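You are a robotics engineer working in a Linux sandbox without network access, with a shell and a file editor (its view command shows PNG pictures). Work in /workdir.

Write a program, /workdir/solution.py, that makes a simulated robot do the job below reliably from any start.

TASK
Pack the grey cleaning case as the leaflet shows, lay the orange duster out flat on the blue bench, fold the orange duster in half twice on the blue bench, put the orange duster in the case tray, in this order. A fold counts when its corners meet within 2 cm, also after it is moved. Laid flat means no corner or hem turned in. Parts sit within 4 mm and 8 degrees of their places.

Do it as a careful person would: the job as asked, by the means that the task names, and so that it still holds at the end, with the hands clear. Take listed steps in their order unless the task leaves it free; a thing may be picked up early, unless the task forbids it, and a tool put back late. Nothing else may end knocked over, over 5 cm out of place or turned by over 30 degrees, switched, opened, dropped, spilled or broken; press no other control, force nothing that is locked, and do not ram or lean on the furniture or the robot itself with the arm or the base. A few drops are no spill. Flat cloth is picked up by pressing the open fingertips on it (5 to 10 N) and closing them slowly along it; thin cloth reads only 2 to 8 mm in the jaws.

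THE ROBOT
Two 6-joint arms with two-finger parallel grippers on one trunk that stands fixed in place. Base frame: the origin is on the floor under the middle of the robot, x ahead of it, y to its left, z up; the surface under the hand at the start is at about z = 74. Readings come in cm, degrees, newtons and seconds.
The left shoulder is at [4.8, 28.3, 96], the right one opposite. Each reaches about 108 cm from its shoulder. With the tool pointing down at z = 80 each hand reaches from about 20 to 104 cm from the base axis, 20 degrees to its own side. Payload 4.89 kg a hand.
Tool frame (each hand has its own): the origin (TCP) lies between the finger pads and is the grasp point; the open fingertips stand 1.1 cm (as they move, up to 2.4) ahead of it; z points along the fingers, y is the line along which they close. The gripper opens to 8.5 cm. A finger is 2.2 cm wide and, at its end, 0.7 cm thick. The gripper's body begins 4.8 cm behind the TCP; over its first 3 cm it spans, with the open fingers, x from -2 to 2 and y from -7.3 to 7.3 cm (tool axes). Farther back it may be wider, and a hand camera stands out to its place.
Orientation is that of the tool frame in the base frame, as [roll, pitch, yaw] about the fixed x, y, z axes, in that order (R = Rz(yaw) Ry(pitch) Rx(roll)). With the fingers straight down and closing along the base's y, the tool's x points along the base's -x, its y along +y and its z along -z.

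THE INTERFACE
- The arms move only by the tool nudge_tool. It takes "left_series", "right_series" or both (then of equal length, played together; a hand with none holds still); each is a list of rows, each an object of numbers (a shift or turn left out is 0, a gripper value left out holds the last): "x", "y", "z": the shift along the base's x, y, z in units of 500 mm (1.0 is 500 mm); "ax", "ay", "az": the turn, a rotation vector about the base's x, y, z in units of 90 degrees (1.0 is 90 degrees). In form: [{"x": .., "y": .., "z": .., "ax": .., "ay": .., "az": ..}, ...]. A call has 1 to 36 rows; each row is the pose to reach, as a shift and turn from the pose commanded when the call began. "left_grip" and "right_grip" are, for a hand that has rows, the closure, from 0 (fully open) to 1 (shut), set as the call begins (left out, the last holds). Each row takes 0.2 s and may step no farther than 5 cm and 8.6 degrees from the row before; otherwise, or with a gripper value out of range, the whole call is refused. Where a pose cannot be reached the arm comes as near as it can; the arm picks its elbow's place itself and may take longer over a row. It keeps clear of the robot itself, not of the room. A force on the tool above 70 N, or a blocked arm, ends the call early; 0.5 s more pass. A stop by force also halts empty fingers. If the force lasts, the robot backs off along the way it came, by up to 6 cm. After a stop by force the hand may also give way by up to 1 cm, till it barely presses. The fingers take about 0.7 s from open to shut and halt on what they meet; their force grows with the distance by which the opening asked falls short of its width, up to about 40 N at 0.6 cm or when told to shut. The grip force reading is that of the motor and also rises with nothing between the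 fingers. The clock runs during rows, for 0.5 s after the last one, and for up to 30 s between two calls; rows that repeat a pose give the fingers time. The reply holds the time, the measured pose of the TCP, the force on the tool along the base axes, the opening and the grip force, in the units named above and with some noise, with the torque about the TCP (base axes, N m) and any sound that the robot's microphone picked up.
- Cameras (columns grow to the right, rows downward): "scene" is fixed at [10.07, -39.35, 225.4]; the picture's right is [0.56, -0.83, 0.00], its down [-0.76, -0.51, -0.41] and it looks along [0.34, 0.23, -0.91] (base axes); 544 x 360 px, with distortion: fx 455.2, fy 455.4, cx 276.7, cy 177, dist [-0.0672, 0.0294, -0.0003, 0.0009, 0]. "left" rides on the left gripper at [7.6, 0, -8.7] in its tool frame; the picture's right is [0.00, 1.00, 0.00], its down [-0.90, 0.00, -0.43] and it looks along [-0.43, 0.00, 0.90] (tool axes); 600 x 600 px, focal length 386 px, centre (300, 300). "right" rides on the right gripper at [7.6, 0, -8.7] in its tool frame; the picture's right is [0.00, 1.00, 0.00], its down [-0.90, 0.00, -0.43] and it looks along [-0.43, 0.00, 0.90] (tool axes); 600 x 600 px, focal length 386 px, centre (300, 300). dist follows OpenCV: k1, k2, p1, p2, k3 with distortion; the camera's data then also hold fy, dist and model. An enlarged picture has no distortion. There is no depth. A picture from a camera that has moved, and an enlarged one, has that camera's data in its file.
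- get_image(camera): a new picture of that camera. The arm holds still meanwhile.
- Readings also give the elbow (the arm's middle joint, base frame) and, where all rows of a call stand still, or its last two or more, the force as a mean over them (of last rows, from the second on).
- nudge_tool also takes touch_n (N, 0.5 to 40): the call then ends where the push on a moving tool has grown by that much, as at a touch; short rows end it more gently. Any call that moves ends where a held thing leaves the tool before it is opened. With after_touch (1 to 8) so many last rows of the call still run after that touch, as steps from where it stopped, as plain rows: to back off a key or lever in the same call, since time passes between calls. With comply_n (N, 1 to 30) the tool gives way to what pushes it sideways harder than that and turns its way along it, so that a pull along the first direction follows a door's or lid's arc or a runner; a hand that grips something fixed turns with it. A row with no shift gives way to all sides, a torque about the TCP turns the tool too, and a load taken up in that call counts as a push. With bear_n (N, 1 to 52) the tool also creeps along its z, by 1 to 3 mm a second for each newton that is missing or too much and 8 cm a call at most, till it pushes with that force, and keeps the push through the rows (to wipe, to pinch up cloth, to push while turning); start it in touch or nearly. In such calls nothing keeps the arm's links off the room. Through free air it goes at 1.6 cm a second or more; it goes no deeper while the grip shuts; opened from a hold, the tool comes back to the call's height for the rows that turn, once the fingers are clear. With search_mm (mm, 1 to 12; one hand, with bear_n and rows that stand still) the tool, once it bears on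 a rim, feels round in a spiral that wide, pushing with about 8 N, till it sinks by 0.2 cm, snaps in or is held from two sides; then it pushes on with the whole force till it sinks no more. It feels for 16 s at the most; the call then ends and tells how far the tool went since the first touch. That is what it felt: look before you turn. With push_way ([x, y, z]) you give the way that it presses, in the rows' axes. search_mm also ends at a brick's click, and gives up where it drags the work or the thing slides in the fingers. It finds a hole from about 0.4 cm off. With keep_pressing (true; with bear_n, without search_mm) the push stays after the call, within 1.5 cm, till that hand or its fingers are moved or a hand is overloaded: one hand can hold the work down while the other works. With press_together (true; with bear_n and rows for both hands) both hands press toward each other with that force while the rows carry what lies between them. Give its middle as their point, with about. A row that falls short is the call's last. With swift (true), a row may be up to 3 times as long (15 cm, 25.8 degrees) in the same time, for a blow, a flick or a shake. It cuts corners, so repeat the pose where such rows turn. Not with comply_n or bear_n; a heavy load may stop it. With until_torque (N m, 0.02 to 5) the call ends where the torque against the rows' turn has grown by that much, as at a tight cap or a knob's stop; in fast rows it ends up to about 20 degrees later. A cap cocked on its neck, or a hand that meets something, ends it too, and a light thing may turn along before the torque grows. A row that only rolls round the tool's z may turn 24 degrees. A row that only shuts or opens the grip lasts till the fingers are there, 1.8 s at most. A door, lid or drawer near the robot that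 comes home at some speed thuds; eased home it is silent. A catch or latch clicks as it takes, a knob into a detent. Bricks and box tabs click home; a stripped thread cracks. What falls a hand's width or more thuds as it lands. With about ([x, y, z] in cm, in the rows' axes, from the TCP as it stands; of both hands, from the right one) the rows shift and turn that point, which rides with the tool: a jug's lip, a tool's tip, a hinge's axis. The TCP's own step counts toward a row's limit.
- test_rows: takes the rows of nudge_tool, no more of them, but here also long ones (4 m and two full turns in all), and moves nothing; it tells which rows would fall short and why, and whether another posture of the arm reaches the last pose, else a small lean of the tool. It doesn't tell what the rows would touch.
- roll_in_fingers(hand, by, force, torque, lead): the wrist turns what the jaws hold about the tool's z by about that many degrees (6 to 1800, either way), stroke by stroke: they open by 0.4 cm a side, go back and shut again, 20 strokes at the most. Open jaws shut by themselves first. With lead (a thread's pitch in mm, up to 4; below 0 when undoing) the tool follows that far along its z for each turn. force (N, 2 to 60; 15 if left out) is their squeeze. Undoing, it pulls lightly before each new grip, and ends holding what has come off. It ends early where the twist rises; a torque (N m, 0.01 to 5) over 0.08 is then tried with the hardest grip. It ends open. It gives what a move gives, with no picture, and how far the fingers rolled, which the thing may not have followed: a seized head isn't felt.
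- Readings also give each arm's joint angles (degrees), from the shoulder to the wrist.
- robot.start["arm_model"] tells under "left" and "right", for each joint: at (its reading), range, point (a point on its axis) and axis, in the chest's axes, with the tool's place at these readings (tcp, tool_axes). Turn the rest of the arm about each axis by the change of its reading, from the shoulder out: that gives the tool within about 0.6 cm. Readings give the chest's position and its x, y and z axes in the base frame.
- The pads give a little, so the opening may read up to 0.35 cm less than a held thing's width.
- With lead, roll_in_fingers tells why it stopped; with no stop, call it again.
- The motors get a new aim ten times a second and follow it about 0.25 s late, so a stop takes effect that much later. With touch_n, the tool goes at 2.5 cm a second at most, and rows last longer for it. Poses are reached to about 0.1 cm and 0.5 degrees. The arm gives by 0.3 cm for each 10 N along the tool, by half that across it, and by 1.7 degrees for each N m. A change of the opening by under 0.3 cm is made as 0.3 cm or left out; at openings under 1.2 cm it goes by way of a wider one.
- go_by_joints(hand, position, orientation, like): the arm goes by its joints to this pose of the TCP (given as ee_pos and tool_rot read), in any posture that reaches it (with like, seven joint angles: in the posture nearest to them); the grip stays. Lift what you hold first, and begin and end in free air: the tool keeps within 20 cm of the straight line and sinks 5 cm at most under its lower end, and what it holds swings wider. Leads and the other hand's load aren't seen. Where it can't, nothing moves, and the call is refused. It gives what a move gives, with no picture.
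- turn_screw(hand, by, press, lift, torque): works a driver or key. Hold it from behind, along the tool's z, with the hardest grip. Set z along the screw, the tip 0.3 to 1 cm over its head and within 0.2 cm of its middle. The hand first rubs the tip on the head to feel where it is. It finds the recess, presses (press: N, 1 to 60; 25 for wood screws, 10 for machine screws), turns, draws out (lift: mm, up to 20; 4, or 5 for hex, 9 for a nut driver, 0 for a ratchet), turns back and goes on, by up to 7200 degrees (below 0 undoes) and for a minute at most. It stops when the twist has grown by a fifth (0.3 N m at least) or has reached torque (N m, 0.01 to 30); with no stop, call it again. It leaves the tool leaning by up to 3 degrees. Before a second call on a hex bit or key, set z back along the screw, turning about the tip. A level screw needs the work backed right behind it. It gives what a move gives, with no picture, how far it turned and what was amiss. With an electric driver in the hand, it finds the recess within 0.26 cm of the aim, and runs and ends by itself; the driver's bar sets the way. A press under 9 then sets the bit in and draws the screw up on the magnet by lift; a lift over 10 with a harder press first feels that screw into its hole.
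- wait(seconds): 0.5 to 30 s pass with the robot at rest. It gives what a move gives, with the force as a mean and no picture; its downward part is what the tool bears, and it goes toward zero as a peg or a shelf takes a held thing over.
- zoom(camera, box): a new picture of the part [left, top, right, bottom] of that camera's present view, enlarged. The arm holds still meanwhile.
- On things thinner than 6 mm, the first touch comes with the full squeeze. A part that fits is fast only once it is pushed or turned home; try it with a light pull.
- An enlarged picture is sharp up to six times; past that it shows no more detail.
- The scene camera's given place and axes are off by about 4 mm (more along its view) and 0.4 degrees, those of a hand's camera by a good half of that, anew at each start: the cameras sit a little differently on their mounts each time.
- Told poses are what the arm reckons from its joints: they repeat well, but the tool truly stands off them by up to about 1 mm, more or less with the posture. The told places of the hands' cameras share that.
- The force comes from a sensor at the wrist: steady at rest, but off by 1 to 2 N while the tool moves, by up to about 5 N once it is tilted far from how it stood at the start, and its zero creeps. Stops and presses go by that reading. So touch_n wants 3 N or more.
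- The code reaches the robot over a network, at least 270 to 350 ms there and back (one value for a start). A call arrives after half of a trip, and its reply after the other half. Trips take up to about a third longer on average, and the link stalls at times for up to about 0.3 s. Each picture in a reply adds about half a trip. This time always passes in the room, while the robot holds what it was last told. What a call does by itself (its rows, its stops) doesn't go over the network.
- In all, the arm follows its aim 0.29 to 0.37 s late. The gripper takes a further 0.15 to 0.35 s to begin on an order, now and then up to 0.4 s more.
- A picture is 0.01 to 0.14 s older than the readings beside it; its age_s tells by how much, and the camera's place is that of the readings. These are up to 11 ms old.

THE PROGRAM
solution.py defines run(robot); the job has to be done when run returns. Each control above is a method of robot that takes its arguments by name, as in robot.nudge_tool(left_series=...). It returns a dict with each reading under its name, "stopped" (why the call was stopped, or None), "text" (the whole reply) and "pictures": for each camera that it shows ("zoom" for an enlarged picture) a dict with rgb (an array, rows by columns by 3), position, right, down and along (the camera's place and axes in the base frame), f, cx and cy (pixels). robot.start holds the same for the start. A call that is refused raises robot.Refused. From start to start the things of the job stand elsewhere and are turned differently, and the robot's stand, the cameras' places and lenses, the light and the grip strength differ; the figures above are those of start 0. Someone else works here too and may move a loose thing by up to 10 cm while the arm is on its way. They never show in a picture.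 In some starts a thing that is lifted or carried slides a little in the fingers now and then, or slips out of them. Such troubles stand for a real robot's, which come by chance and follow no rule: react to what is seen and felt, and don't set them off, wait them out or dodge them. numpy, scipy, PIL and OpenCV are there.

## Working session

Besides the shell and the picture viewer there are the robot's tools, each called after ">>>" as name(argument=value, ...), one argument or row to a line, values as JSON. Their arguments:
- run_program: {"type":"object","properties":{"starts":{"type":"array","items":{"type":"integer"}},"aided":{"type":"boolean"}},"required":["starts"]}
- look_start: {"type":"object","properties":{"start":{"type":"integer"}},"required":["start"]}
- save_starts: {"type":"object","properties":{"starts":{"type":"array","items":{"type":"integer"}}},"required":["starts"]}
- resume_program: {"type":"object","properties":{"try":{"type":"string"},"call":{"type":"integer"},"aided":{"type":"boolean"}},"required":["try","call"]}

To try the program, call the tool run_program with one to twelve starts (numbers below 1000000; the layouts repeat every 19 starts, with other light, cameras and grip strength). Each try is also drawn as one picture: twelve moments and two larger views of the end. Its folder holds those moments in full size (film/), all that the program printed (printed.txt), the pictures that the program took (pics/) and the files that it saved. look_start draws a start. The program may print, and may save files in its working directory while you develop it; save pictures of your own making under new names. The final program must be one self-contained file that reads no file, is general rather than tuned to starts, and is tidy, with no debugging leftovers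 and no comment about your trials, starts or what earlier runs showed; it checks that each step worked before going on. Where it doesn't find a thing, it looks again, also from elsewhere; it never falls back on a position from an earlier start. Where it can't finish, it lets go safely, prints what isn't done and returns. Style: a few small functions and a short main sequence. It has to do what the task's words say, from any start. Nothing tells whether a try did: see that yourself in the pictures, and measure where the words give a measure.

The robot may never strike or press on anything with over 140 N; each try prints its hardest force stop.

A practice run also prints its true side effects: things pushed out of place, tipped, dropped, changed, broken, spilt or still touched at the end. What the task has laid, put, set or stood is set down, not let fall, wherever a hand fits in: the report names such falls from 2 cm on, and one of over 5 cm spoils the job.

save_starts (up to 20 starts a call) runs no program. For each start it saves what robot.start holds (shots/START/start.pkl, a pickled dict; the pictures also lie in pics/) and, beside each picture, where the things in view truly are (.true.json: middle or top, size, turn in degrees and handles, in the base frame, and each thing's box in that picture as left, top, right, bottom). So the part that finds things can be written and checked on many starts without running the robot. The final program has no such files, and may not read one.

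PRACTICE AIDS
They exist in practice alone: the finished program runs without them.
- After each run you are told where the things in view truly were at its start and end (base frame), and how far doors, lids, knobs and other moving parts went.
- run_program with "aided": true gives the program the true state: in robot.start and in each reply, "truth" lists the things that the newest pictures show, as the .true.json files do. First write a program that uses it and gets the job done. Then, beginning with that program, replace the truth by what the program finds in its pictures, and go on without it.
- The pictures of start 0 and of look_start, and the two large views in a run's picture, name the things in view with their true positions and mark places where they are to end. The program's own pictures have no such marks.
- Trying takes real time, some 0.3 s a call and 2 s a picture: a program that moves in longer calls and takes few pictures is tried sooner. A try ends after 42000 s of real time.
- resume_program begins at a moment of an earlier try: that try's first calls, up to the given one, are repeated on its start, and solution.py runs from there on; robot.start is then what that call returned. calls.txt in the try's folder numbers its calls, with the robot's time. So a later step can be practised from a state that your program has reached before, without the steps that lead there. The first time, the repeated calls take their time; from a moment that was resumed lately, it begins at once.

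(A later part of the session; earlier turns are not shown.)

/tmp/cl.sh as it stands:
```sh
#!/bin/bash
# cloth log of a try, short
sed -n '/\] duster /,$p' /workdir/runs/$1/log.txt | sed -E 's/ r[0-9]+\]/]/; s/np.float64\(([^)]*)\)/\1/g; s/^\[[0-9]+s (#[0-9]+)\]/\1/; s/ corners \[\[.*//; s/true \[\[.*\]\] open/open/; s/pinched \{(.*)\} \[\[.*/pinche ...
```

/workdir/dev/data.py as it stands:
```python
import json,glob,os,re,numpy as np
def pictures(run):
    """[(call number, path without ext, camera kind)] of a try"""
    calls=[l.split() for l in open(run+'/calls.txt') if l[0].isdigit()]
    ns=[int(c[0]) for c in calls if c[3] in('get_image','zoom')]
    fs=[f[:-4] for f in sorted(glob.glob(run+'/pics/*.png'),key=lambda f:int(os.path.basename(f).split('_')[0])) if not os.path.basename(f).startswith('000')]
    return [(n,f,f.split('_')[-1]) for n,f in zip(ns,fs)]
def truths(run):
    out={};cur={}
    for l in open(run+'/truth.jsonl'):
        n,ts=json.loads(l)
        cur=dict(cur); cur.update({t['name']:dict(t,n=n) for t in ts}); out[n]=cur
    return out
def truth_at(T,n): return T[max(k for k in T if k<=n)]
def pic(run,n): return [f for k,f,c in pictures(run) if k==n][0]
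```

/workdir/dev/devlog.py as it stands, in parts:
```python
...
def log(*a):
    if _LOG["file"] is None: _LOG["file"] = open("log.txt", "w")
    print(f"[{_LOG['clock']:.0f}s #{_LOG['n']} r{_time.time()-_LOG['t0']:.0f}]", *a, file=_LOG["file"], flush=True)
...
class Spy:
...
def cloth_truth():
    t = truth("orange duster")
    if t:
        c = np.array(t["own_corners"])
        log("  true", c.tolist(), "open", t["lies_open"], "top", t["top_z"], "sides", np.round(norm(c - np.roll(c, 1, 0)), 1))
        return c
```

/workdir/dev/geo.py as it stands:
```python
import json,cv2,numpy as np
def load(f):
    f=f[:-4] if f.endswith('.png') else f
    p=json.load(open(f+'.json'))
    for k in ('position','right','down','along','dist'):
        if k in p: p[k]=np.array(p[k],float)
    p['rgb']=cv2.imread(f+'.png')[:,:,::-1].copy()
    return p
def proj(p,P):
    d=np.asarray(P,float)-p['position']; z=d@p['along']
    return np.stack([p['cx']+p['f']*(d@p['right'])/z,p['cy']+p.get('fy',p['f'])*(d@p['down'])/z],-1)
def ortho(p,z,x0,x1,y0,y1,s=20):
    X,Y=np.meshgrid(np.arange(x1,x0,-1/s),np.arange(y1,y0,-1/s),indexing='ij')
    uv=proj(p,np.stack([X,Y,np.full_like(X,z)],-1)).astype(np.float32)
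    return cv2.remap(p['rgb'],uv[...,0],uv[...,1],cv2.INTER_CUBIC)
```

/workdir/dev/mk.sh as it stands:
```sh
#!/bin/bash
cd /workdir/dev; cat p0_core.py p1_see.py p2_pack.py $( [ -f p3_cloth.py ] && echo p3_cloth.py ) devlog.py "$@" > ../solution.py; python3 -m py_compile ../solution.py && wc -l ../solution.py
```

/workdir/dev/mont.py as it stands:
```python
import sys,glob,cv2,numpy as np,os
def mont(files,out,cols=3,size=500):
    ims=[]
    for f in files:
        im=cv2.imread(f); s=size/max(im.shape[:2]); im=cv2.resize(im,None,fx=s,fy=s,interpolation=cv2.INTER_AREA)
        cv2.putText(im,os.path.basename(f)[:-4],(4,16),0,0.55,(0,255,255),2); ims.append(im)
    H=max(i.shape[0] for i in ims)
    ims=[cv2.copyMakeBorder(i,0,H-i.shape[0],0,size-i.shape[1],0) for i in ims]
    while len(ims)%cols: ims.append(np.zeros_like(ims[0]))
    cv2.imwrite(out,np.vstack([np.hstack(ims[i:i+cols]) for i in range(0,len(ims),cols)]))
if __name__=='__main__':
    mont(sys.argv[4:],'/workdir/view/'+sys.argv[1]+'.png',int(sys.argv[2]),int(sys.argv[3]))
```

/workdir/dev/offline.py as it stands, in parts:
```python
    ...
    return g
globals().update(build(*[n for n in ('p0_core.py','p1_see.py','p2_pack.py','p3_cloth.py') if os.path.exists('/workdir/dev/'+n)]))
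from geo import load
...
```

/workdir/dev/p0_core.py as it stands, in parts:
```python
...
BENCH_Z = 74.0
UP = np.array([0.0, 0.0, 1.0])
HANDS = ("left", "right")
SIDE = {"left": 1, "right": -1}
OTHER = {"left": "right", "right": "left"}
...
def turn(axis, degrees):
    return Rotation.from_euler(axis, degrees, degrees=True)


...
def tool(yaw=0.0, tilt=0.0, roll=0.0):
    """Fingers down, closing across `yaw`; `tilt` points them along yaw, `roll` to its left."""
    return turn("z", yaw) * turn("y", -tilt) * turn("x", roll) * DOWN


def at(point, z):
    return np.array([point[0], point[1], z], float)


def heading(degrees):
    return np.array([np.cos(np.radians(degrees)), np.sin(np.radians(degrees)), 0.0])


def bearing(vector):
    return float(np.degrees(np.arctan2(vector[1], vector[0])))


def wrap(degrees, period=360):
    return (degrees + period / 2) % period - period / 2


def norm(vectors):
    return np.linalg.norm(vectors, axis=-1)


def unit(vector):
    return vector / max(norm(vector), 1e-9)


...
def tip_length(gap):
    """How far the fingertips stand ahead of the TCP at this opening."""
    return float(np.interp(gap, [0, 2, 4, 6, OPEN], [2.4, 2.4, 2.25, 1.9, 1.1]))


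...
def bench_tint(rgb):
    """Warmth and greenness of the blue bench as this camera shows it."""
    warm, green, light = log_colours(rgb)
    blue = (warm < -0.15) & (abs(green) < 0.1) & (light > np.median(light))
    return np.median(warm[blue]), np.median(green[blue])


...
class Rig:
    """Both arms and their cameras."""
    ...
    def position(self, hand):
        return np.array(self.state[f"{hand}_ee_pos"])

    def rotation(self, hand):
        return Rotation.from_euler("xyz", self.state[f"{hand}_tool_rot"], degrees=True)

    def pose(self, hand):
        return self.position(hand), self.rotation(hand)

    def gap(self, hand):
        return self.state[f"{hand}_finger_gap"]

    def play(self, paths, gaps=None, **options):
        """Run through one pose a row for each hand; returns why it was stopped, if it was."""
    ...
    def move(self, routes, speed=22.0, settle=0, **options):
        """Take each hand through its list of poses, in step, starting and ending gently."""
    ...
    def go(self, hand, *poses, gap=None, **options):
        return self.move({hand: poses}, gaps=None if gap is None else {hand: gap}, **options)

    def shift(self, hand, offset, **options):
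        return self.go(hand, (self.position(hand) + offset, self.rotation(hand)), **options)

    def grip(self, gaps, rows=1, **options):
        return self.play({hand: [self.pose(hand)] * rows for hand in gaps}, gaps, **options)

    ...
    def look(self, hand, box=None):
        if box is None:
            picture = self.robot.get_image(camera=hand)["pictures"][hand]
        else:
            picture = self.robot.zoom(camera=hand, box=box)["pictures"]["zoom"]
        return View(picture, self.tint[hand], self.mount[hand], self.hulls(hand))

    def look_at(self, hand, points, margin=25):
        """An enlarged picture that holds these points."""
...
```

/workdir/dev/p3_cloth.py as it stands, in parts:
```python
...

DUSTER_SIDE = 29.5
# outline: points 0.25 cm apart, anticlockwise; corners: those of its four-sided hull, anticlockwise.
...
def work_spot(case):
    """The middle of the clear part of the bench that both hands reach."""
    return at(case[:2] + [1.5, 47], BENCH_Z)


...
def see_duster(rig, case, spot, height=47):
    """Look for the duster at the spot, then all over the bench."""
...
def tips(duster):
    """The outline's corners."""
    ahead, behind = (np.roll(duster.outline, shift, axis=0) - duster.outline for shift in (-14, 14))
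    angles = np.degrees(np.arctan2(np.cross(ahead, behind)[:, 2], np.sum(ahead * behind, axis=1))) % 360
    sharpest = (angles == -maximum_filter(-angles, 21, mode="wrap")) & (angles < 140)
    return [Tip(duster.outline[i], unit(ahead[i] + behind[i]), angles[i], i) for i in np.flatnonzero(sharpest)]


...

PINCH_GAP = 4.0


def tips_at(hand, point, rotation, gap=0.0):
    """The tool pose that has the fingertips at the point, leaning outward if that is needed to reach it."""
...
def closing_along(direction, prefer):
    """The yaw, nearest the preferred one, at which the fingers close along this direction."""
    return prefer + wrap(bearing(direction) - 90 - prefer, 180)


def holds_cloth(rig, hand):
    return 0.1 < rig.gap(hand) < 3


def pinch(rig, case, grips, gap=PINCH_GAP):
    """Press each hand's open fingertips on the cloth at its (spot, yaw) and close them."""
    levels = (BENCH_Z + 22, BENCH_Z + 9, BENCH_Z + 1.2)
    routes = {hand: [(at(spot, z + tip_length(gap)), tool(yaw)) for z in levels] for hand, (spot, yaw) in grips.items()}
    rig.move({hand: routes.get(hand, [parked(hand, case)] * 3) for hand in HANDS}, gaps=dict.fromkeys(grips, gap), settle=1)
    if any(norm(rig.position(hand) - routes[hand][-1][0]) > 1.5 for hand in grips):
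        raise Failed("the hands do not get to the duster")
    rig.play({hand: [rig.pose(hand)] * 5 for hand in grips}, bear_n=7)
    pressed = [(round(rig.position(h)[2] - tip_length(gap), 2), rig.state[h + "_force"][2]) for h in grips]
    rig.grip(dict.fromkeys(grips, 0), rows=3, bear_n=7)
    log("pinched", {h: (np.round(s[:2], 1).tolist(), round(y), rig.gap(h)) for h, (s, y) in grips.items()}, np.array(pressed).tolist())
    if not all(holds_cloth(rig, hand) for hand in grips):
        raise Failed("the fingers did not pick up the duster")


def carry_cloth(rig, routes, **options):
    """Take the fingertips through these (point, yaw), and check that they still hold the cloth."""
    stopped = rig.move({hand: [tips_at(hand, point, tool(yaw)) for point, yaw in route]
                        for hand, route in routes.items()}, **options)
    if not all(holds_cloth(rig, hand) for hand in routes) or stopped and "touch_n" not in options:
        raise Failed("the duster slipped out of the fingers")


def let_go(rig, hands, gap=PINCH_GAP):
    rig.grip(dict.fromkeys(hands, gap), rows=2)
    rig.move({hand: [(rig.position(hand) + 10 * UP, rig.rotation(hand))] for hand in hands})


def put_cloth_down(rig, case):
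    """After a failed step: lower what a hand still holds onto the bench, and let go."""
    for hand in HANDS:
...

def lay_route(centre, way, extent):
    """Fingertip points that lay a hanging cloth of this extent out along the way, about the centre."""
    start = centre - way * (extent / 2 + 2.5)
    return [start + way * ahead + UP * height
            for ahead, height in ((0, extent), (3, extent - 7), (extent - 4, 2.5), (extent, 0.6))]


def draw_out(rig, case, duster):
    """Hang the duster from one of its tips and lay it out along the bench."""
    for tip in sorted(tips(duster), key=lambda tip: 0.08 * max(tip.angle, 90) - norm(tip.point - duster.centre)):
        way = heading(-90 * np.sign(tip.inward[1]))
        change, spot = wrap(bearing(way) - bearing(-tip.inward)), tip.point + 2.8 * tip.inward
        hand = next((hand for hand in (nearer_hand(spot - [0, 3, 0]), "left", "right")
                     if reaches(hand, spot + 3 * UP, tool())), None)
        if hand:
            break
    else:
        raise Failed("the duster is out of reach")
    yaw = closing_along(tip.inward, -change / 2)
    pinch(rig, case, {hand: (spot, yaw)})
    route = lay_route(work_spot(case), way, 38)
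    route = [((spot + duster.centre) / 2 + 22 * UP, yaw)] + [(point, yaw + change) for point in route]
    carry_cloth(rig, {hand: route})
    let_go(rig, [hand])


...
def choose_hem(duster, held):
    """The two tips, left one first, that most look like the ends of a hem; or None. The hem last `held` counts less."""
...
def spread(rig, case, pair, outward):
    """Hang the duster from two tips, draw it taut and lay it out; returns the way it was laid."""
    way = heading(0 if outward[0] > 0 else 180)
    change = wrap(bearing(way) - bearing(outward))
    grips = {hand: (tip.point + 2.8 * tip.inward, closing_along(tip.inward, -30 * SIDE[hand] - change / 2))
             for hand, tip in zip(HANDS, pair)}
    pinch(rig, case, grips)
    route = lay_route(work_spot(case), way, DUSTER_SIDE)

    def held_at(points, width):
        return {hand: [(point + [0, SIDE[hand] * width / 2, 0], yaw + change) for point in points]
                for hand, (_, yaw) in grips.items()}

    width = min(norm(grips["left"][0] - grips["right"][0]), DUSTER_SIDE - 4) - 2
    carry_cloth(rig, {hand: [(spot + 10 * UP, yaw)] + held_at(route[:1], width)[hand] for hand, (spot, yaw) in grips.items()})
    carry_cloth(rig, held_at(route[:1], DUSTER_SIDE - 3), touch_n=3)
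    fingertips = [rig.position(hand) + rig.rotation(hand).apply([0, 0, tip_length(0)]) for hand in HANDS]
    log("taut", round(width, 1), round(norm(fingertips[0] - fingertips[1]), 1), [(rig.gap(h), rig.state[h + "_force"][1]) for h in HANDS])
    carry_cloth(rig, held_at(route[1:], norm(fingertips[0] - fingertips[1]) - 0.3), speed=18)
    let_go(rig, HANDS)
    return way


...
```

```bash
cd /workdir; python3 - <<'E'
p='/workdir/dev/p3_cloth.py'; s=open(p).read()
s=s.replace('''    levels = (BENCH_Z + 22, BENCH_Z + 9, BENCH_Z + 1.2)''','''    levels = (BENCH_Z + 22, BENCH_Z + 9, BENCH_Z + 1.0)''')
s=s.replace('''    rig.play({hand: [rig.pose(hand)] * 5 for hand in grips}, bear_n=7)
''','''    press(rig, grips, 8)
''')
s=s.replace('''    rig.grip(dict.fromkeys(grips, 0), rows=3, bear_n=7)''','''    rig.grip(dict.fromkeys(grips, 0), rows=3, bear_n=8)''')
s=s.replace('''def pinch(rig, case''','''def press(rig, hands, force):
    """Bear down with the fingertips until each hand feels about this force."""
    for _ in range(4):
        rig.play({hand: [rig.pose(hand)] * 4 for hand in hands}, bear_n=force)
        if all(rig.state[f"{hand}_force"][2] > force - 2.5 for hand in hands):
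            return


def pinch(rig, case''')
s=s.replace('''def let_go(rig, hands, gap=PINCH_GAP):
    rig.grip(dict.fromkeys(hands, gap), rows=2)
''','''def let_go(rig, hands, gap=PINCH_GAP):
    if OPT["release"]:
        press(rig, hands, 5)
        rig.grip(dict.fromkeys(hands, gap + OPT["wider"]), rows=3, bear_n=5)
    else:
        rig.grip(dict.fromkeys(hands, gap), rows=2)
''')
a=s.index('def lay_route('); b=s.index('def draw_out(')
s=s[:a]+'''def lay_route(end, way, hang, drag):
    """Fingertip points that sweep a cloth hanging this far onto the bench and draw it along the way to the end."""
    steps = ((hang + drag + 3, hang + 2), (hang + drag - 2, hang - 3), (0, 2.8), (0, 0.7))
    return [end - way * back + UP * height for back, height in steps]


'''+s[b:]
s=s.replace("tip.point + 2.8 * tip.inward","tip.point + OPT['inset'] * tip.inward")
s=s.replace("route = lay_route(work_spot(case), way, 38)","route = lay_route(work_spot(case) + 15 * way, way, 36, 10)")
s=s.replace("route = lay_route(work_spot(case), way, DUSTER_SIDE)","route = lay_route(work_spot(case) + 12.5 * way, way, 25.5, 7)")
s=s.replace("PINCH_GAP = 4.0\n","PINCH_GAP = 4.0\nOPT = dict(inset=4.0, release=1, wider=0.5)\n")
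s=s.replace("min(norm(grips[\"left\"][0] - grips[\"right\"][0]), DUSTER_SIDE - 4) - 2","min(norm(grips[\"left\"][0] - grips[\"right\"][0]), DUSTER_SIDE - 5) - 3")
open(p,'w').write(s)
p='/workdir/dev/devlog.py'; s=open(p).read()
s+='''
def resumed(robot, mount=None):
    spy = Spy(robot)
    start = dict(robot.start)
    start["pictures"] = {h: spy.get_image(camera=h)["pictures"][h] for h in HANDS}
    spy.start = start
    rig = Rig(spy)
    if mount is not None: rig.mount["right"] = np.array(mount)
    return rig
'''
open(p,'w').write(s)
E
cat > dev/x3.py <<'E'

def run(robot):
    rig = resumed(robot, [0.08, -0.011, -0.168, 0.229, 0.14, 0.066]); case = np.array([58.33, -33.54, 0])
    held = heading(180)
    for opt in [dict(), dict(), dict(release=0), dict(release=0), dict(release=1, inset=3.4), dict(), dict(inset=4.6, wider=1.5), dict()]:
        OPT.update(opt); log(OPT)
        duster = see_duster(rig, case, work_spot(case))
        try:
            c = duster.corners; T = tips(duster)
            held = spread(rig, case, *choose_hem(duster, 3 * held))
        except Failed as failure:
            log("FAILED:", failure); put_cloth_down(rig, case)
    see_duster(rig, case, work_spot(case))
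E
dev/mk.sh x3.py
```

```text
1308 ../solution.py
```

>>> resume_program(
  try="007_start3",
  call=233,
  aided=true,
)

```text
start 3: the program crashed; ended at 825 s after 84 calls; force stops 0; side effects: none; picture: runs/008_start3/film.png
truly, at the start (base frame, cm): contact cleaner can middle [49.1, 33.6, 80.2], turned -89.0 degrees; swab tube middle [44.9, 0.9, 78.4], turned 133.0 degrees; polish jar middle [57.0, 7.4, 76.7], turned 74.0 degrees; dusting brush middle [56.8, 24.8, 74.8], turned -117.0 degrees; spirit bottle middle [50.3, 40.6, 78.1], turned 8.0 degrees; dial oil vial middle [51.6, 16.1, 77.9], turned -91.0 degrees; orange duster middle [69.6, 23.5, 76.1], its own corners [[65.3, 21.3, 74.1], [71.4, 15.5, 74.1], [63.8, 23.5, 74.7], [72.0, 34.8, 74.1]], 23% lying open; blue bench top [74.8, -3.5, 74.0], turned -90.0 degrees; case tray top [54.7, -34.0, 74.4], turned -90.0 degrees; grey cleaning case middle [58.3, -34.0, 75.8], turned -90.0 degrees; leaflet middle [87.1, -39.0, 87.3], turned -87.0 degrees
truly, at the end (base frame, cm): contact cleaner can middle [68.6, -24.0, 80.8], turned 57.0 degrees; swab tube middle [68.5, -28.4, 79.0], turned 123.0 degrees; polish jar middle [68.6, -32.8, 77.4], turned 76.0 degrees; dusting brush middle [68.6, -36.9, 80.7], turned -90.0 degrees; spirit bottle middle [68.6, -40.4, 78.7], turned 8.0 degrees; dial oil vial middle [68.6, -44.1, 78.5], turned 79.0 degrees; orange duster middle [57.2, 28.7, 75.7], its own corners [[52.0, 23.4, 76.0], [53.8, 31.1, 74.1], [58.9, 31.9, 74.2], [73.5, 24.6, 74.2]], 37% lying open; blue bench top [74.8, -3.5, 74.0], turned -90.0 degrees; case tray top [54.7, -33.6, 74.4], turned -90.0 degrees
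Traceback (most recent call last):
  File "solution.py", line 1305, in run
    held = spread(rig, case, *choose_hem(duster, 3 * held))
TypeError: Value after * must be an iterable, not NoneType
```

```bash
cd /workdir; /tmp/cl.sh 008_start3; python3 dev/cm.py 7 280 008_start3; ls runs/008_start3/pics | head -3; head -3 runs/008_start3/calls.txt
```

```text
#4 duster 827 sides [26.9 27.4 28.7 27.2] | open 0.96 top 75.8 sides [27.7 27.3 28.7 27.4] | hem 2.4 [(91), (105)] | pinc left: (-48, 0.21), right: (40, 0.24) | taut 19.7 24.0 [(0.12, -1.6), (0.24, 3.1)] | #14 {inset: 4.0, release: 1, wider: 0.5} | 
#18 duster 829 sides [28.  28.3 27.3 28.2] | open 0.95 top 75.7 sides [28.7 27.3 28.3 28.2] | hem 1.1 [(103), (107)] | pinc left: (49, 0.21), right: (-43, 0.15) | taut 19.7 23.7 [(0.21, -2.0), (0.12, 3.3)] | #30 {inset: 4.0, release: 0, wider: 0.5} | 
#34 duster 837 sides [27.7 28.  28.5 28.3] | open 0.98 top 75.4 sides [28.6 27.6 28.5 28.6] | hem 1.8 [(95), (107)] | pinc left: (-42, 0.15), right: (45, 0.21) | taut 19.7 23.8 [(0.15, -1.3), (0.21, 2.8)] | #43 {inset: 4.0, release: 0, wider: 0.5} | 
#47 duster 824 sides [27.4 28.7 27.1 27.7] | open 0.96 top 76.1 sides [29.  27.1 27.9 27.8] | hem 2.7 [(100), (93)] | pinc left: (51, 0.21), right: (-45, 0.36) | taut 20.1 23.4 [(0.21, -2.0), (0.21, 3.1)] | #56 {inset: 3.4, release: 1, wider: 0.5} | 
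#60 duster 829 sides [27.8 27.8 27.9 27.5] | open 0.96 top 75.6 sides [28.1 27.3 28.1 28. ] | hem 0.8 [(97), (114)] | pinc left: (-43, 0.21), right: (46, 0.45) | taut 20.0 23.1 [(0.15, 1.6), (0.33, 1.1)] | #71 {inset: 3.4, release: 1, wider: 0.5} | 
#75 duster 831 sides [28.3 28.4 27.5 26.9] | open 0.97 top 75.2 sides [28.8 27.8 26.8 28.7] | hem 2.7 [(101), (92)] | pinc left: (49, 0.27), right: (-43, 0.12) | 
#80 FAILED: the duster slipped out of the fingers | #81 STOP stopped in row 8 (right hand): the held thing left the tool | #82 {inset: 4.6, release: 1, wider: 1.5} | 
#84 duster 312 sides [10.9 19.  11.4 23.6] | open 0.37 top 78.9 sides [21.6  8.1  5.2 16.3] | hem -9.2 [(120), (125)] | 

277_right.json
277_right.png
278_left.json
1 2.5 s nudge_tool
2 2.8 s get_image
3 7.3 s nudge_toolTraceback (most recent call last):
  File "/workdir/dev/cm.py", line 24, in <module>
    if m[2]=='duster': im,P=rect(run,int(m[1]),size,span); ims.append(im)
                            ~~~~^^^^^^^^^^^^^^^^^^^^^^^^^
  File "/workdir/dev/cm.py", line 5, in rect
    v=view_of(pic(run,n)); d,w=trace(v,z)
  File "/workdir/dev/offline.py", line 19, in view_of
    if tint is None: tint=bench_tint(load(d+f'/000_{cam}')['rgb'])
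                                     ~~~~^^^^^^^^^^^^^^^^^
  File "/workdir/dev/geo.py", line 4, in load
    p=json.load(open(f+'.json'))
                ~~~~^^^^^^^^^^^
FileNotFoundError: [Errno 2] No such file or directory: '/workdir/runs/008_start3/pics/000_left.json'
```

View /workdir/view/a.png

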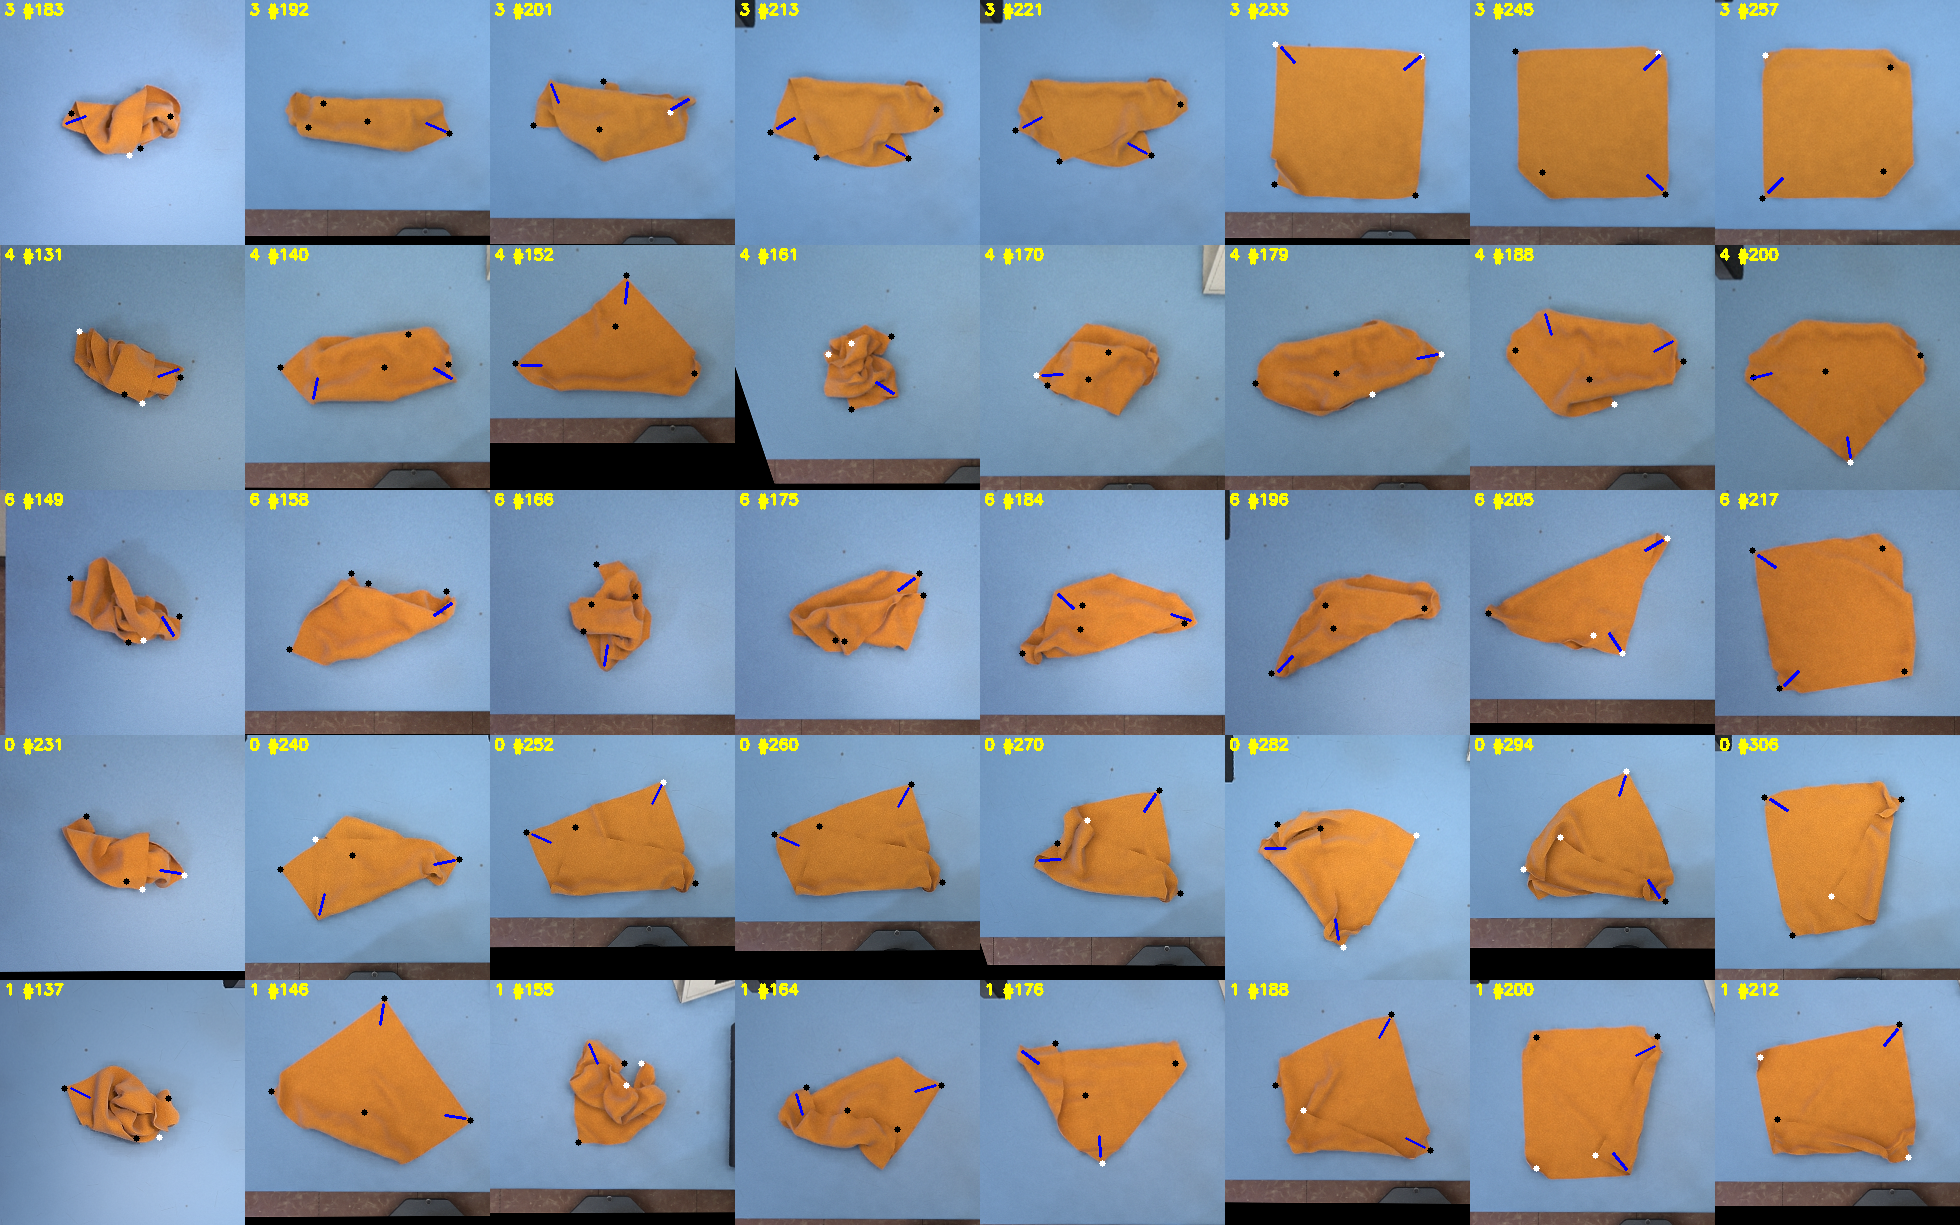

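```bash
cd /workdir; python3 - <<'E'
p='/workdir/dev/data.py'; s=open(p).read()
s=s.replace('''    return [(n,f,f.split('_')[-1]) for n,f in zip(ns,fs)]''','''    if not glob.glob(run+'/pics/000*'):
        total=int(calls[-1][0]); own=max(int(l.split()[0][1:]) for l in open(run+'/texts.txt') if l[0]=='#')
        ns=[n-(total-own) for n in ns if n>total-own]; fs=fs[len(fs)-len(ns):]
    return [(n,f,f.split('_')[-1]) for n,f in zip(ns,fs)]''')
open(p,'w').write(s)
p='/workdir/dev/offline.py'; s=open(p).read()
s=s.replace("bench_tint(load(d+f'/000_{cam}')['rgb'])","bench_tint(load(d+f'/000_{cam}')['rgb'] if os.path.exists(d+f'/000_{cam}.json') else p['rgb'])")
open(p,'w').write(s)
E
SPAN=38 python3 dev/cm.py 3 480 008_start3:0:76; grep -A16 -E "^#(79|80|81) " runs/008_start3/texts.txt | grep -E "^#|gap|ee_pos" | tr '\n' ' '
```

```text
#79 clock: 812.9 left_ee_pos: [49.96, 23.5, 76.55] left_finger_gap: 0.27 right_ee_pos: [50.37, -0.1, 76.49] right_finger_gap: 0.12 #80 clock: 816.5 left_ee_pos: [82.71, 23.9, 103.62] left_finger_gap: 0.27 right_ee_pos: [82.32, 2.67, 103.47] right_finger_gap: 0.09 #81 clock: 819.0 left_ee_pos: [59.9, 26.46, 96.09] left_finger_gap: 0.24 right_ee_pos: [82.25, 2.67, 103.47] right_finger_gap: 0.0 
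```

View /workdir/view/a.png

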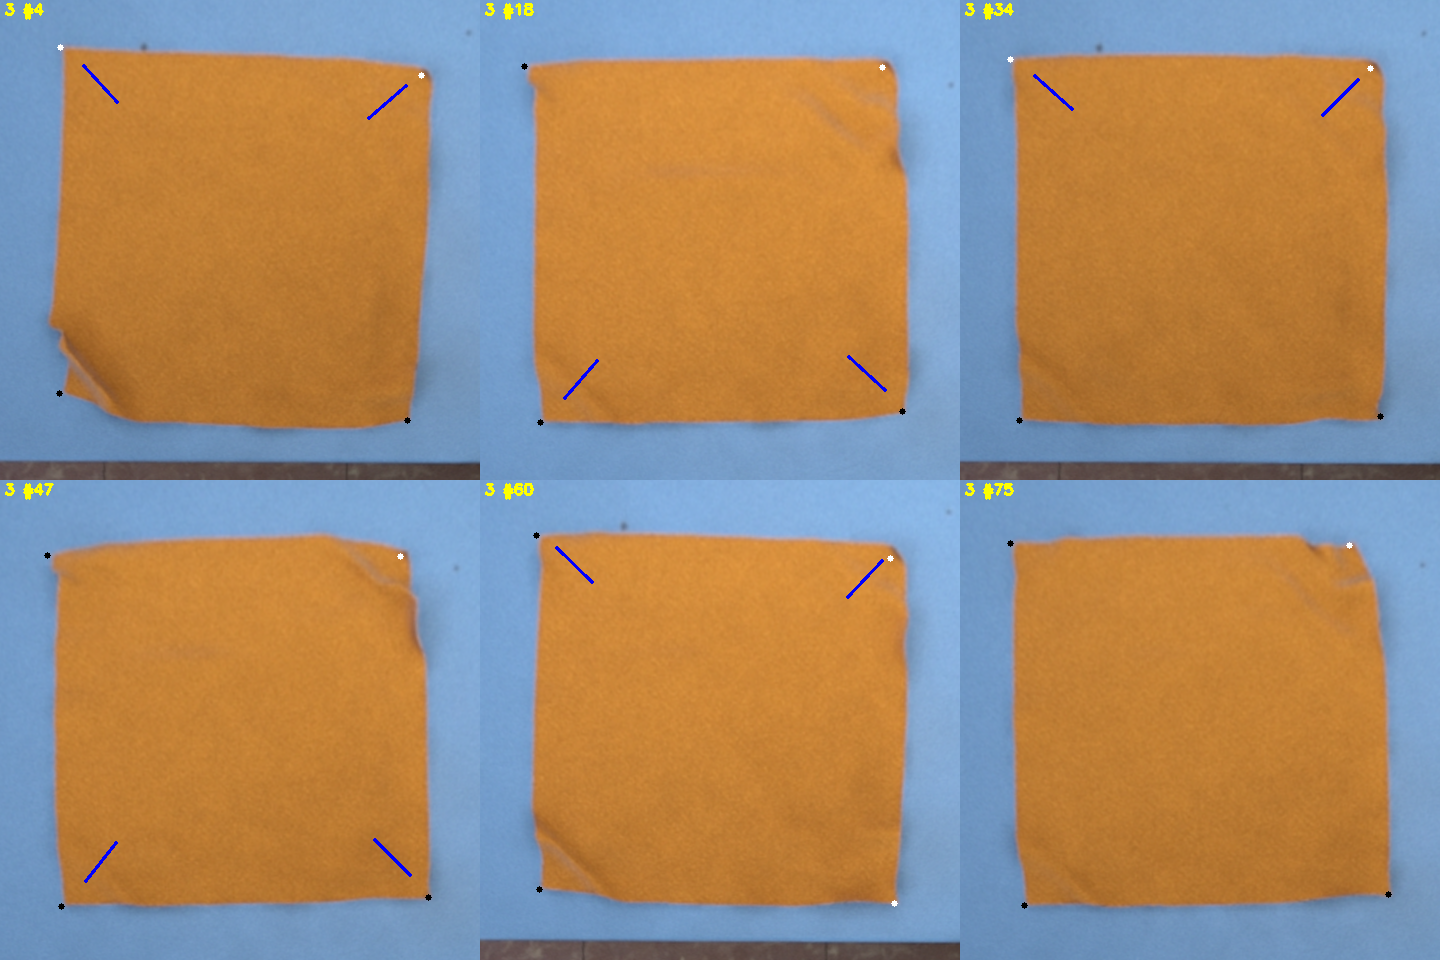

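```bash
cd /workdir; sed -i 's/return 0.1 < rig.gap(hand) < 3/return 0.04 < rig.gap(hand) < 3/; s/^DUSTER_SIDE = 29.5/DUSTER_SIDE = 29.1/' dev/p3_cloth.py; cat > dev/p4_fold.py <<'E'


def fingertips(rig, hand):
    return rig.position(hand) + rig.rotation(hand).apply([0, 0, tip_length(rig.gap(hand))])


def smooth(rig, case, duster, index):
    """Hold the duster down with one hand and stroke one of its corners outward with the other."""
    corner = duster.corners[index]
    outward = unit(corner - duster.centre)
    hand = "left" if outward[1] > 0 else "right"
    spots = {hand: corner - 9 * outward, OTHER[hand]: duster.centre - 12 * outward}
    yaws = {hand: closing_along(outward, -30 * SIDE[hand]) for hand in HANDS}
    rig.move({hand: [tips_at(hand, at(spot, BENCH_Z + z), tool(yaws[hand])) for z in (15, 0.8)] for hand, spot in spots.items()},
             gaps=dict.fromkeys(HANDS, 0), settle=1)
    rig.grip({OTHER[hand]: 0}, rows=4, bear_n=12, keep_pressing=True)
    press(rig, [hand], 3)
    rig.shift(hand, 12 * outward, speed=8, bear_n=3)
    log("smoothed", [rig.state[h + "_force"] for h in HANDS])
    rig.move({hand: [(rig.position(hand) + 10 * UP, rig.rotation(hand))] for hand in HANDS})


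def edge_middles(duster, way):
    """The middles of the two sides that run along the way, the one to its left first."""
    middles = (duster.corners + np.roll(duster.corners, -1, axis=0)) / 2
    order = np.argsort(middles @ np.cross(way, UP))
    return middles[order[0]], middles[order[-1]]


def fold(rig, case, grips, way, end, gap):
    """Pinch the duster up along its middle line and lay both halves out together along the way."""
    pinch(rig, case, grips, gap)
    centre = np.mean([spot for spot, _ in grips.values()], axis=0)
    route = [at(centre, BENCH_Z + 15)] + lay_route(end, way, 12.8, OPT["drag"])
    carry_cloth(rig, {hand: [(point + (spot - centre) * [1, 1, 0], yaw) for point in route] for hand, (spot, yaw) in grips.items()}, speed=OPT["speed"])
    let_go(rig, grips, OPT["open"])


def fold_once(rig, case, duster):
    left, right = edge_middles(duster, heading(0))
    across = unit(left - right)
    way = np.cross(UP, across)
    grips = {"left": (left - 2.2 * across, closing_along(way, -90)), "right": (right + 2.2 * across, closing_along(way, 90))}
    fold(rig, case, grips, way, work_spot(case) + 9 * way, OPT["gap1"])


def fold_again(rig, case, duster):
    far, near = edge_middles(duster, heading(-90))
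    way = np.cross(unit(far - near), UP)
    fold(rig, case, {"right": ((far + near) / 2 + OPT["toward"] * unit(far - near), closing_along(way, 0))}, way, duster.centre + 8 * way, OPT["gap2"])
E
sed -i 's/^OPT = dict(.*/OPT = dict(inset=4.0, release=0, wider=0.5, drag=8, speed=14, open=2.5, gap1=5, gap2=6, toward=1.0)/' dev/p3_cloth.py
sed -i 's/\$( \[ -f p3_cloth.py \] \&\& echo p3_cloth.py )/p3_cloth.py p4_fold.py/' dev/mk.sh; sed -i "s/'p3_cloth.py')/'p3_cloth.py','p4_fold.py')/" dev/offline.py
python3 - <<'E'
p='/workdir/dev/devlog.py'; s=open(p).read()
s=s.replace('''"sides", np.round(norm(c - np.roll(c, 1, 0)), 1))''','''"sides", np.round(norm(c - np.roll(c, 1, 0)), 1), np.round(norm(c[:2] - c[2:]), 1))''')
open(p,'w').write(s)
E
cat > dev/x3.py <<'E'

def run(robot):
    rig = resumed(robot, [0.08, -0.011, -0.168, 0.229, 0.14, 0.066]); case = np.array([58.33, -33.54, 0])
    duster = see_duster(rig, case, work_spot(case))
    i = int(np.argmax(duster.corners @ [1, -1, 0]))
    rig.go("right", (at(duster.corners[i] + [-2, 0, 0], 86), tool()), settle=1); rig.look_at("right", duster.corners[i], 90)
    smooth(rig, case, duster, i)
    duster = see_duster(rig, case, work_spot(case))
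    rig.go("right", (at(duster.corners[np.argmax(duster.corners @ [1, -1, 0])] + [-2, 0, 0], 86), tool()), settle=1); rig.look_at("right", duster.corners[np.argmax(duster.corners @ [1, -1, 0])], 90)
    fold_once(rig, case, duster)
    duster = see_duster(rig, case, work_spot(case))
    fold_again(rig, case, duster)
    duster = see_duster(rig, case, duster.centre, 30)
E
dev/mk.sh x3.py
```

```text
1358 ../solution.py
```

>>> resume_program(
  try="008_start3",
  call=267,
  aided=true,
)

```text
start 3: the program ran to its end; ended at 781 s after 38 calls; force stops 0; side effects: none; picture: runs/009_start3/film.png
truly, at the start (base frame, cm): contact cleaner can middle [49.1, 33.6, 80.2], turned -89.0 degrees; swab tube middle [44.9, 0.9, 78.4], turned 133.0 degrees; polish jar middle [57.0, 7.4, 76.7], turned 74.0 degrees; dusting brush middle [56.8, 24.8, 74.8], turned -117.0 degrees; spirit bottle middle [50.3, 40.6, 78.1], turned 8.0 degrees; dial oil vial middle [51.6, 16.1, 77.9], turned -91.0 degrees; orange duster middle [69.6, 23.5, 76.1], its own corners [[65.3, 21.3, 74.1], [71.4, 15.5, 74.1], [63.8, 23.5, 74.7], [72.0, 34.8, 74.1]], 23% lying open; blue bench top [74.8, -3.5, 74.0], turned -90.0 degrees; case tray top [54.7, -34.0, 74.4], turned -90.0 degrees; grey cleaning case middle [58.3, -34.0, 75.8], turned -90.0 degrees; leaflet middle [87.1, -39.0, 87.3], turned -87.0 degrees
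truly, at the end (base frame, cm): contact cleaner can middle [68.6, -24.0, 80.8], turned 57.0 degrees; swab tube middle [68.5, -28.4, 79.0], turned 123.0 degrees; polish jar middle [68.6, -32.8, 77.4], turned 76.0 degrees; dusting brush middle [68.6, -36.9, 80.7], turned -90.0 degrees; spirit bottle middle [68.6, -40.4, 78.7], turned 8.0 degrees; dial oil vial middle [68.6, -44.1, 78.5], turned 79.0 degrees; orange duster middle [57.1, 10.5, 74.9], its own corners [[63.4, 16.6, 74.7], [62.9, 13.5, 74.1], [63.7, 17.8, 75.6], [64.1, 17.1, 74.8]], 25% lying open; blue bench top [74.8, -3.5, 74.0], turned -90.0 degrees; case tray top [54.7, -33.6, 74.4], turned -90.0 degrees
```

```bash
cd /workdir; sed -E 's/np.float64//g; s/ corners \[\[.*//' runs/009_start3/log.txt | cut -c1-220; SPAN=38 python3 dev/cm.py 4 400 009_start3; cp view/a.png view/b.png; python3 dev/mont.py c 4 400 runs/009_start3/pics/*zoom.png; python3 -c "
import cv2,numpy as np
cv2.imwrite('/workdir/view/a.png',np.vstack([cv2.imread('/workdir/view/b.png'),cv2.imread('/workdir/view/c.png')]))"
```

```text
[694s #4 r170] duster 837 sides [28.4 27.9 28.  28.4]
[694s #4 r170]   true [[43.5, -1.9, 74.1], [71.1, -1.1, 75.4], [71.8, 27.4, 74.5], [43.2, 26.7, 74.3]] open 0.98 top 75.4 sides [28.6 27.6 28.5 28.6] [40.7 39.4]
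[711s #11 r195] smoothed [[2.8, -1.7, 11.2], [-2.2, 2.8, 2.6]]
[720s #16 r203] duster 790 sides [27.8 27.9 27.6 27.6]
[720s #16 r203]   true [[44.4, -1.6, 74.1], [71.9, -1.5, 75.1], [71.2, 26.4, 74.5], [43.1, 26.9, 74.3]] open 0.92 top 75.1 sides [28.5 27.5 27.9 28.1] [38.8 40.5]
[736s #22 r233] pinched {'left': ([57.5, 24.0], -88, 0.99), 'right': ([58.3, 0.6], 92, 0.24)} [[74.12, 6.7], [74.1, 8.7]]
[754s #29 r281] duster 401 sides [13.  28.5 13.6 28.5]
[754s #29 r281]   true [[63.0, -0.2, 74.7], [64.8, 0.8, 75.2], [61.9, 29.3, 74.9], [62.7, 28.8, 74.1]] open 0.48 top 76.5 sides [29.   2.1 28.6  1.2] [29.5 28.1]
[766s #32 r334] pinched {'right': ([57.9, 14.4], 3, 0.36)} [[74.06, 7.8]]
[780s #38 r396] duster 214 sides [15.3 14.9 14.6 13.4]
[780s #38 r396]   true [[63.4, 16.6, 74.7], [62.9, 13.5, 74.1], [63.7, 17.8, 75.6], [64.1, 17.1, 74.8]] open 0.25 top 77.5 sides [0.9 3.2 4.6 1.1] [1.5 3.9]
```

View /workdir/view/a.png

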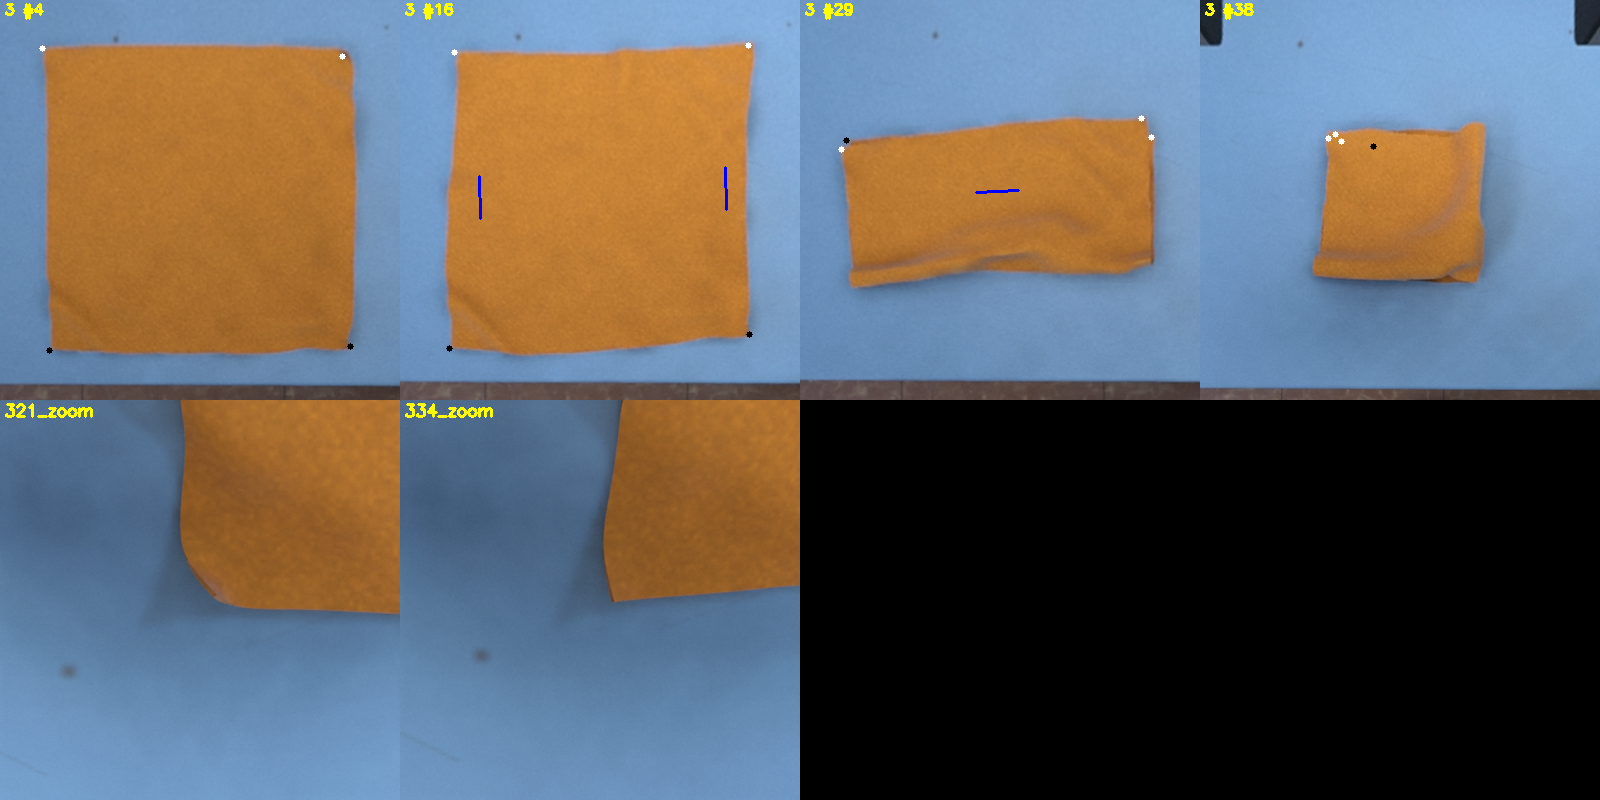

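```bash
cd /workdir; cat > dev/x3.py <<'E'

def variant(kind, hand, n, e):
    """(offset from corner, yaw, gap, end yaw change, end lean); n: outward of held hem, e: outward along hem"""
    b = unit(n + e)
    if kind == "A": return -1.3 * n - 2.9 * e, closing_along(e, 0), 0, 0
    if kind == "B": return -3.5 * b, closing_along(np.cross(b, UP), -45 * SIDE[hand] * np.sign(n[0])), wrap(bearing(e - n) - bearing(b)), 0
    if kind == "C": return -2.3 * n - 1.4 * e, closing_along(n, -90 * SIDE[hand]), 0, 0
    if kind == "D": return -1.3 * n - 2.9 * e, closing_along(e, 180 if False else 0), 0, 40


def run(robot):
    kinds = ("A", "B") if "right" in robot.start.get("pictures", {}) else ("D", "C")
    rig = resumed(robot, [0.08, -0.011, -0.168, 0.229, 0.14, 0.066]); case = np.array([58.33, -33.54, 0])
    duster = see_duster(rig, case, work_spot(case))
    pick = lambda d: duster.corners[np.argmax(duster.corners @ d)]
    grips, routes = {}, {}
    for hand, kind in zip(HANDS, kinds):
        start, end = pick([1, SIDE[hand], 0]), pick([-1, SIDE[hand], 0])
        n = unit(start - end); e = SIDE[hand] * np.cross(UP, n)
        off, yaw, change, lean = variant(kind, hand, n, e)
        if kind == "B": yaw = closing_along(np.cross(unit(n + e), UP), -change / 2)
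        grips[hand] = start + off, yaw
        goal = end + off - 2 * (off @ n) * n
        log(kind, np.round(goal, 1), yaw, change)
        routes[hand] = [tips_at(hand, at((start + off) * (1 - s) + goal * s - e * inw, BENCH_Z + z), turn("y", -lean * r) * tool(yaw + change * r))
                        for s, z, r, inw in ((0.08, 4, 0.1, 1), (0.3, 8.5, 0.3, 1), (0.55, 9, 0.6, 1), (0.85, 5, 1, 0.7), (1, 2.5, 1, 0), (1, 1.0 + lean / 60, 1, 0))]
    pinch(rig, case, grips)
    rig.move({h: r[:4] for h, r in routes.items()}, speed=14)
    rig.look("left"); rig.look("right"); cloth_truth()
    rig.move({h: r[4:] for h, r in routes.items()}, speed=14)
    rig.look("left"); rig.look("right"); cloth_truth()
    let_go(rig, HANDS, 3)
    rig.look("left"); rig.look("right")
    duster = see_duster(rig, case, work_spot(case))
E
dev/mk.sh x3.py
```

```text
1379 ../solution.py
```

>>> resume_program(
  try="008_start3",
  call=267,
  aided=true,
)

```text
start 3: the program crashed; ended at 705 s after 8 calls; force stops 0; side effects: ck cloth is still touched; picture: runs/010_start3/film.png
truly, at the start (base frame, cm): contact cleaner can middle [49.1, 33.6, 80.2], turned -89.0 degrees; swab tube middle [44.9, 0.9, 78.4], turned 133.0 degrees; polish jar middle [57.0, 7.4, 76.7], turned 74.0 degrees; dusting brush middle [56.8, 24.8, 74.8], turned -117.0 degrees; spirit bottle middle [50.3, 40.6, 78.1], turned 8.0 degrees; dial oil vial middle [51.6, 16.1, 77.9], turned -91.0 degrees; orange duster middle [69.6, 23.5, 76.1], its own corners [[65.3, 21.3, 74.1], [71.4, 15.5, 74.1], [63.8, 23.5, 74.7], [72.0, 34.8, 74.1]], 23% lying open; blue bench top [74.8, -3.5, 74.0], turned -90.0 degrees; case tray top [54.7, -34.0, 74.4], turned -90.0 degrees; grey cleaning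 case middle [58.3, -34.0, 75.8], turned -90.0 degrees; leaflet middle [87.1, -39.0, 87.3], turned -87.0 degrees
truly, at the end (base frame, cm): contact cleaner can middle [68.6, -24.0, 80.8], turned 57.0 degrees; swab tube middle [68.5, -28.4, 79.0], turned 123.0 degrees; polish jar middle [68.6, -32.8, 77.4], turned 76.0 degrees; orange duster middle [58.1, 12.6, 74.2], its own corners [[44.8, -2.8, 74.1], [72.0, 0.0, 75.4], [71.9, 25.5, 74.1], [43.4, 26.4, 74.3]], 92% lying open; grey cleaning case middle [58.3, -33.6, 75.8], turned -90.0 degrees; leaflet middle [87.1, -39.0, 87.3], turned -87.0 degrees
Traceback (most recent call last):
  File "solution.py", line 1372, in run
    pinch(rig, case, grips)
    ~~~~~^^^^^^^^^^^^^^^^^^
  File "solution.py", line 1134, in pinch
    raise Failed("the fingers did not pick up the duster")
<run_path>.Failed: the fingers did not pick up the duster
```

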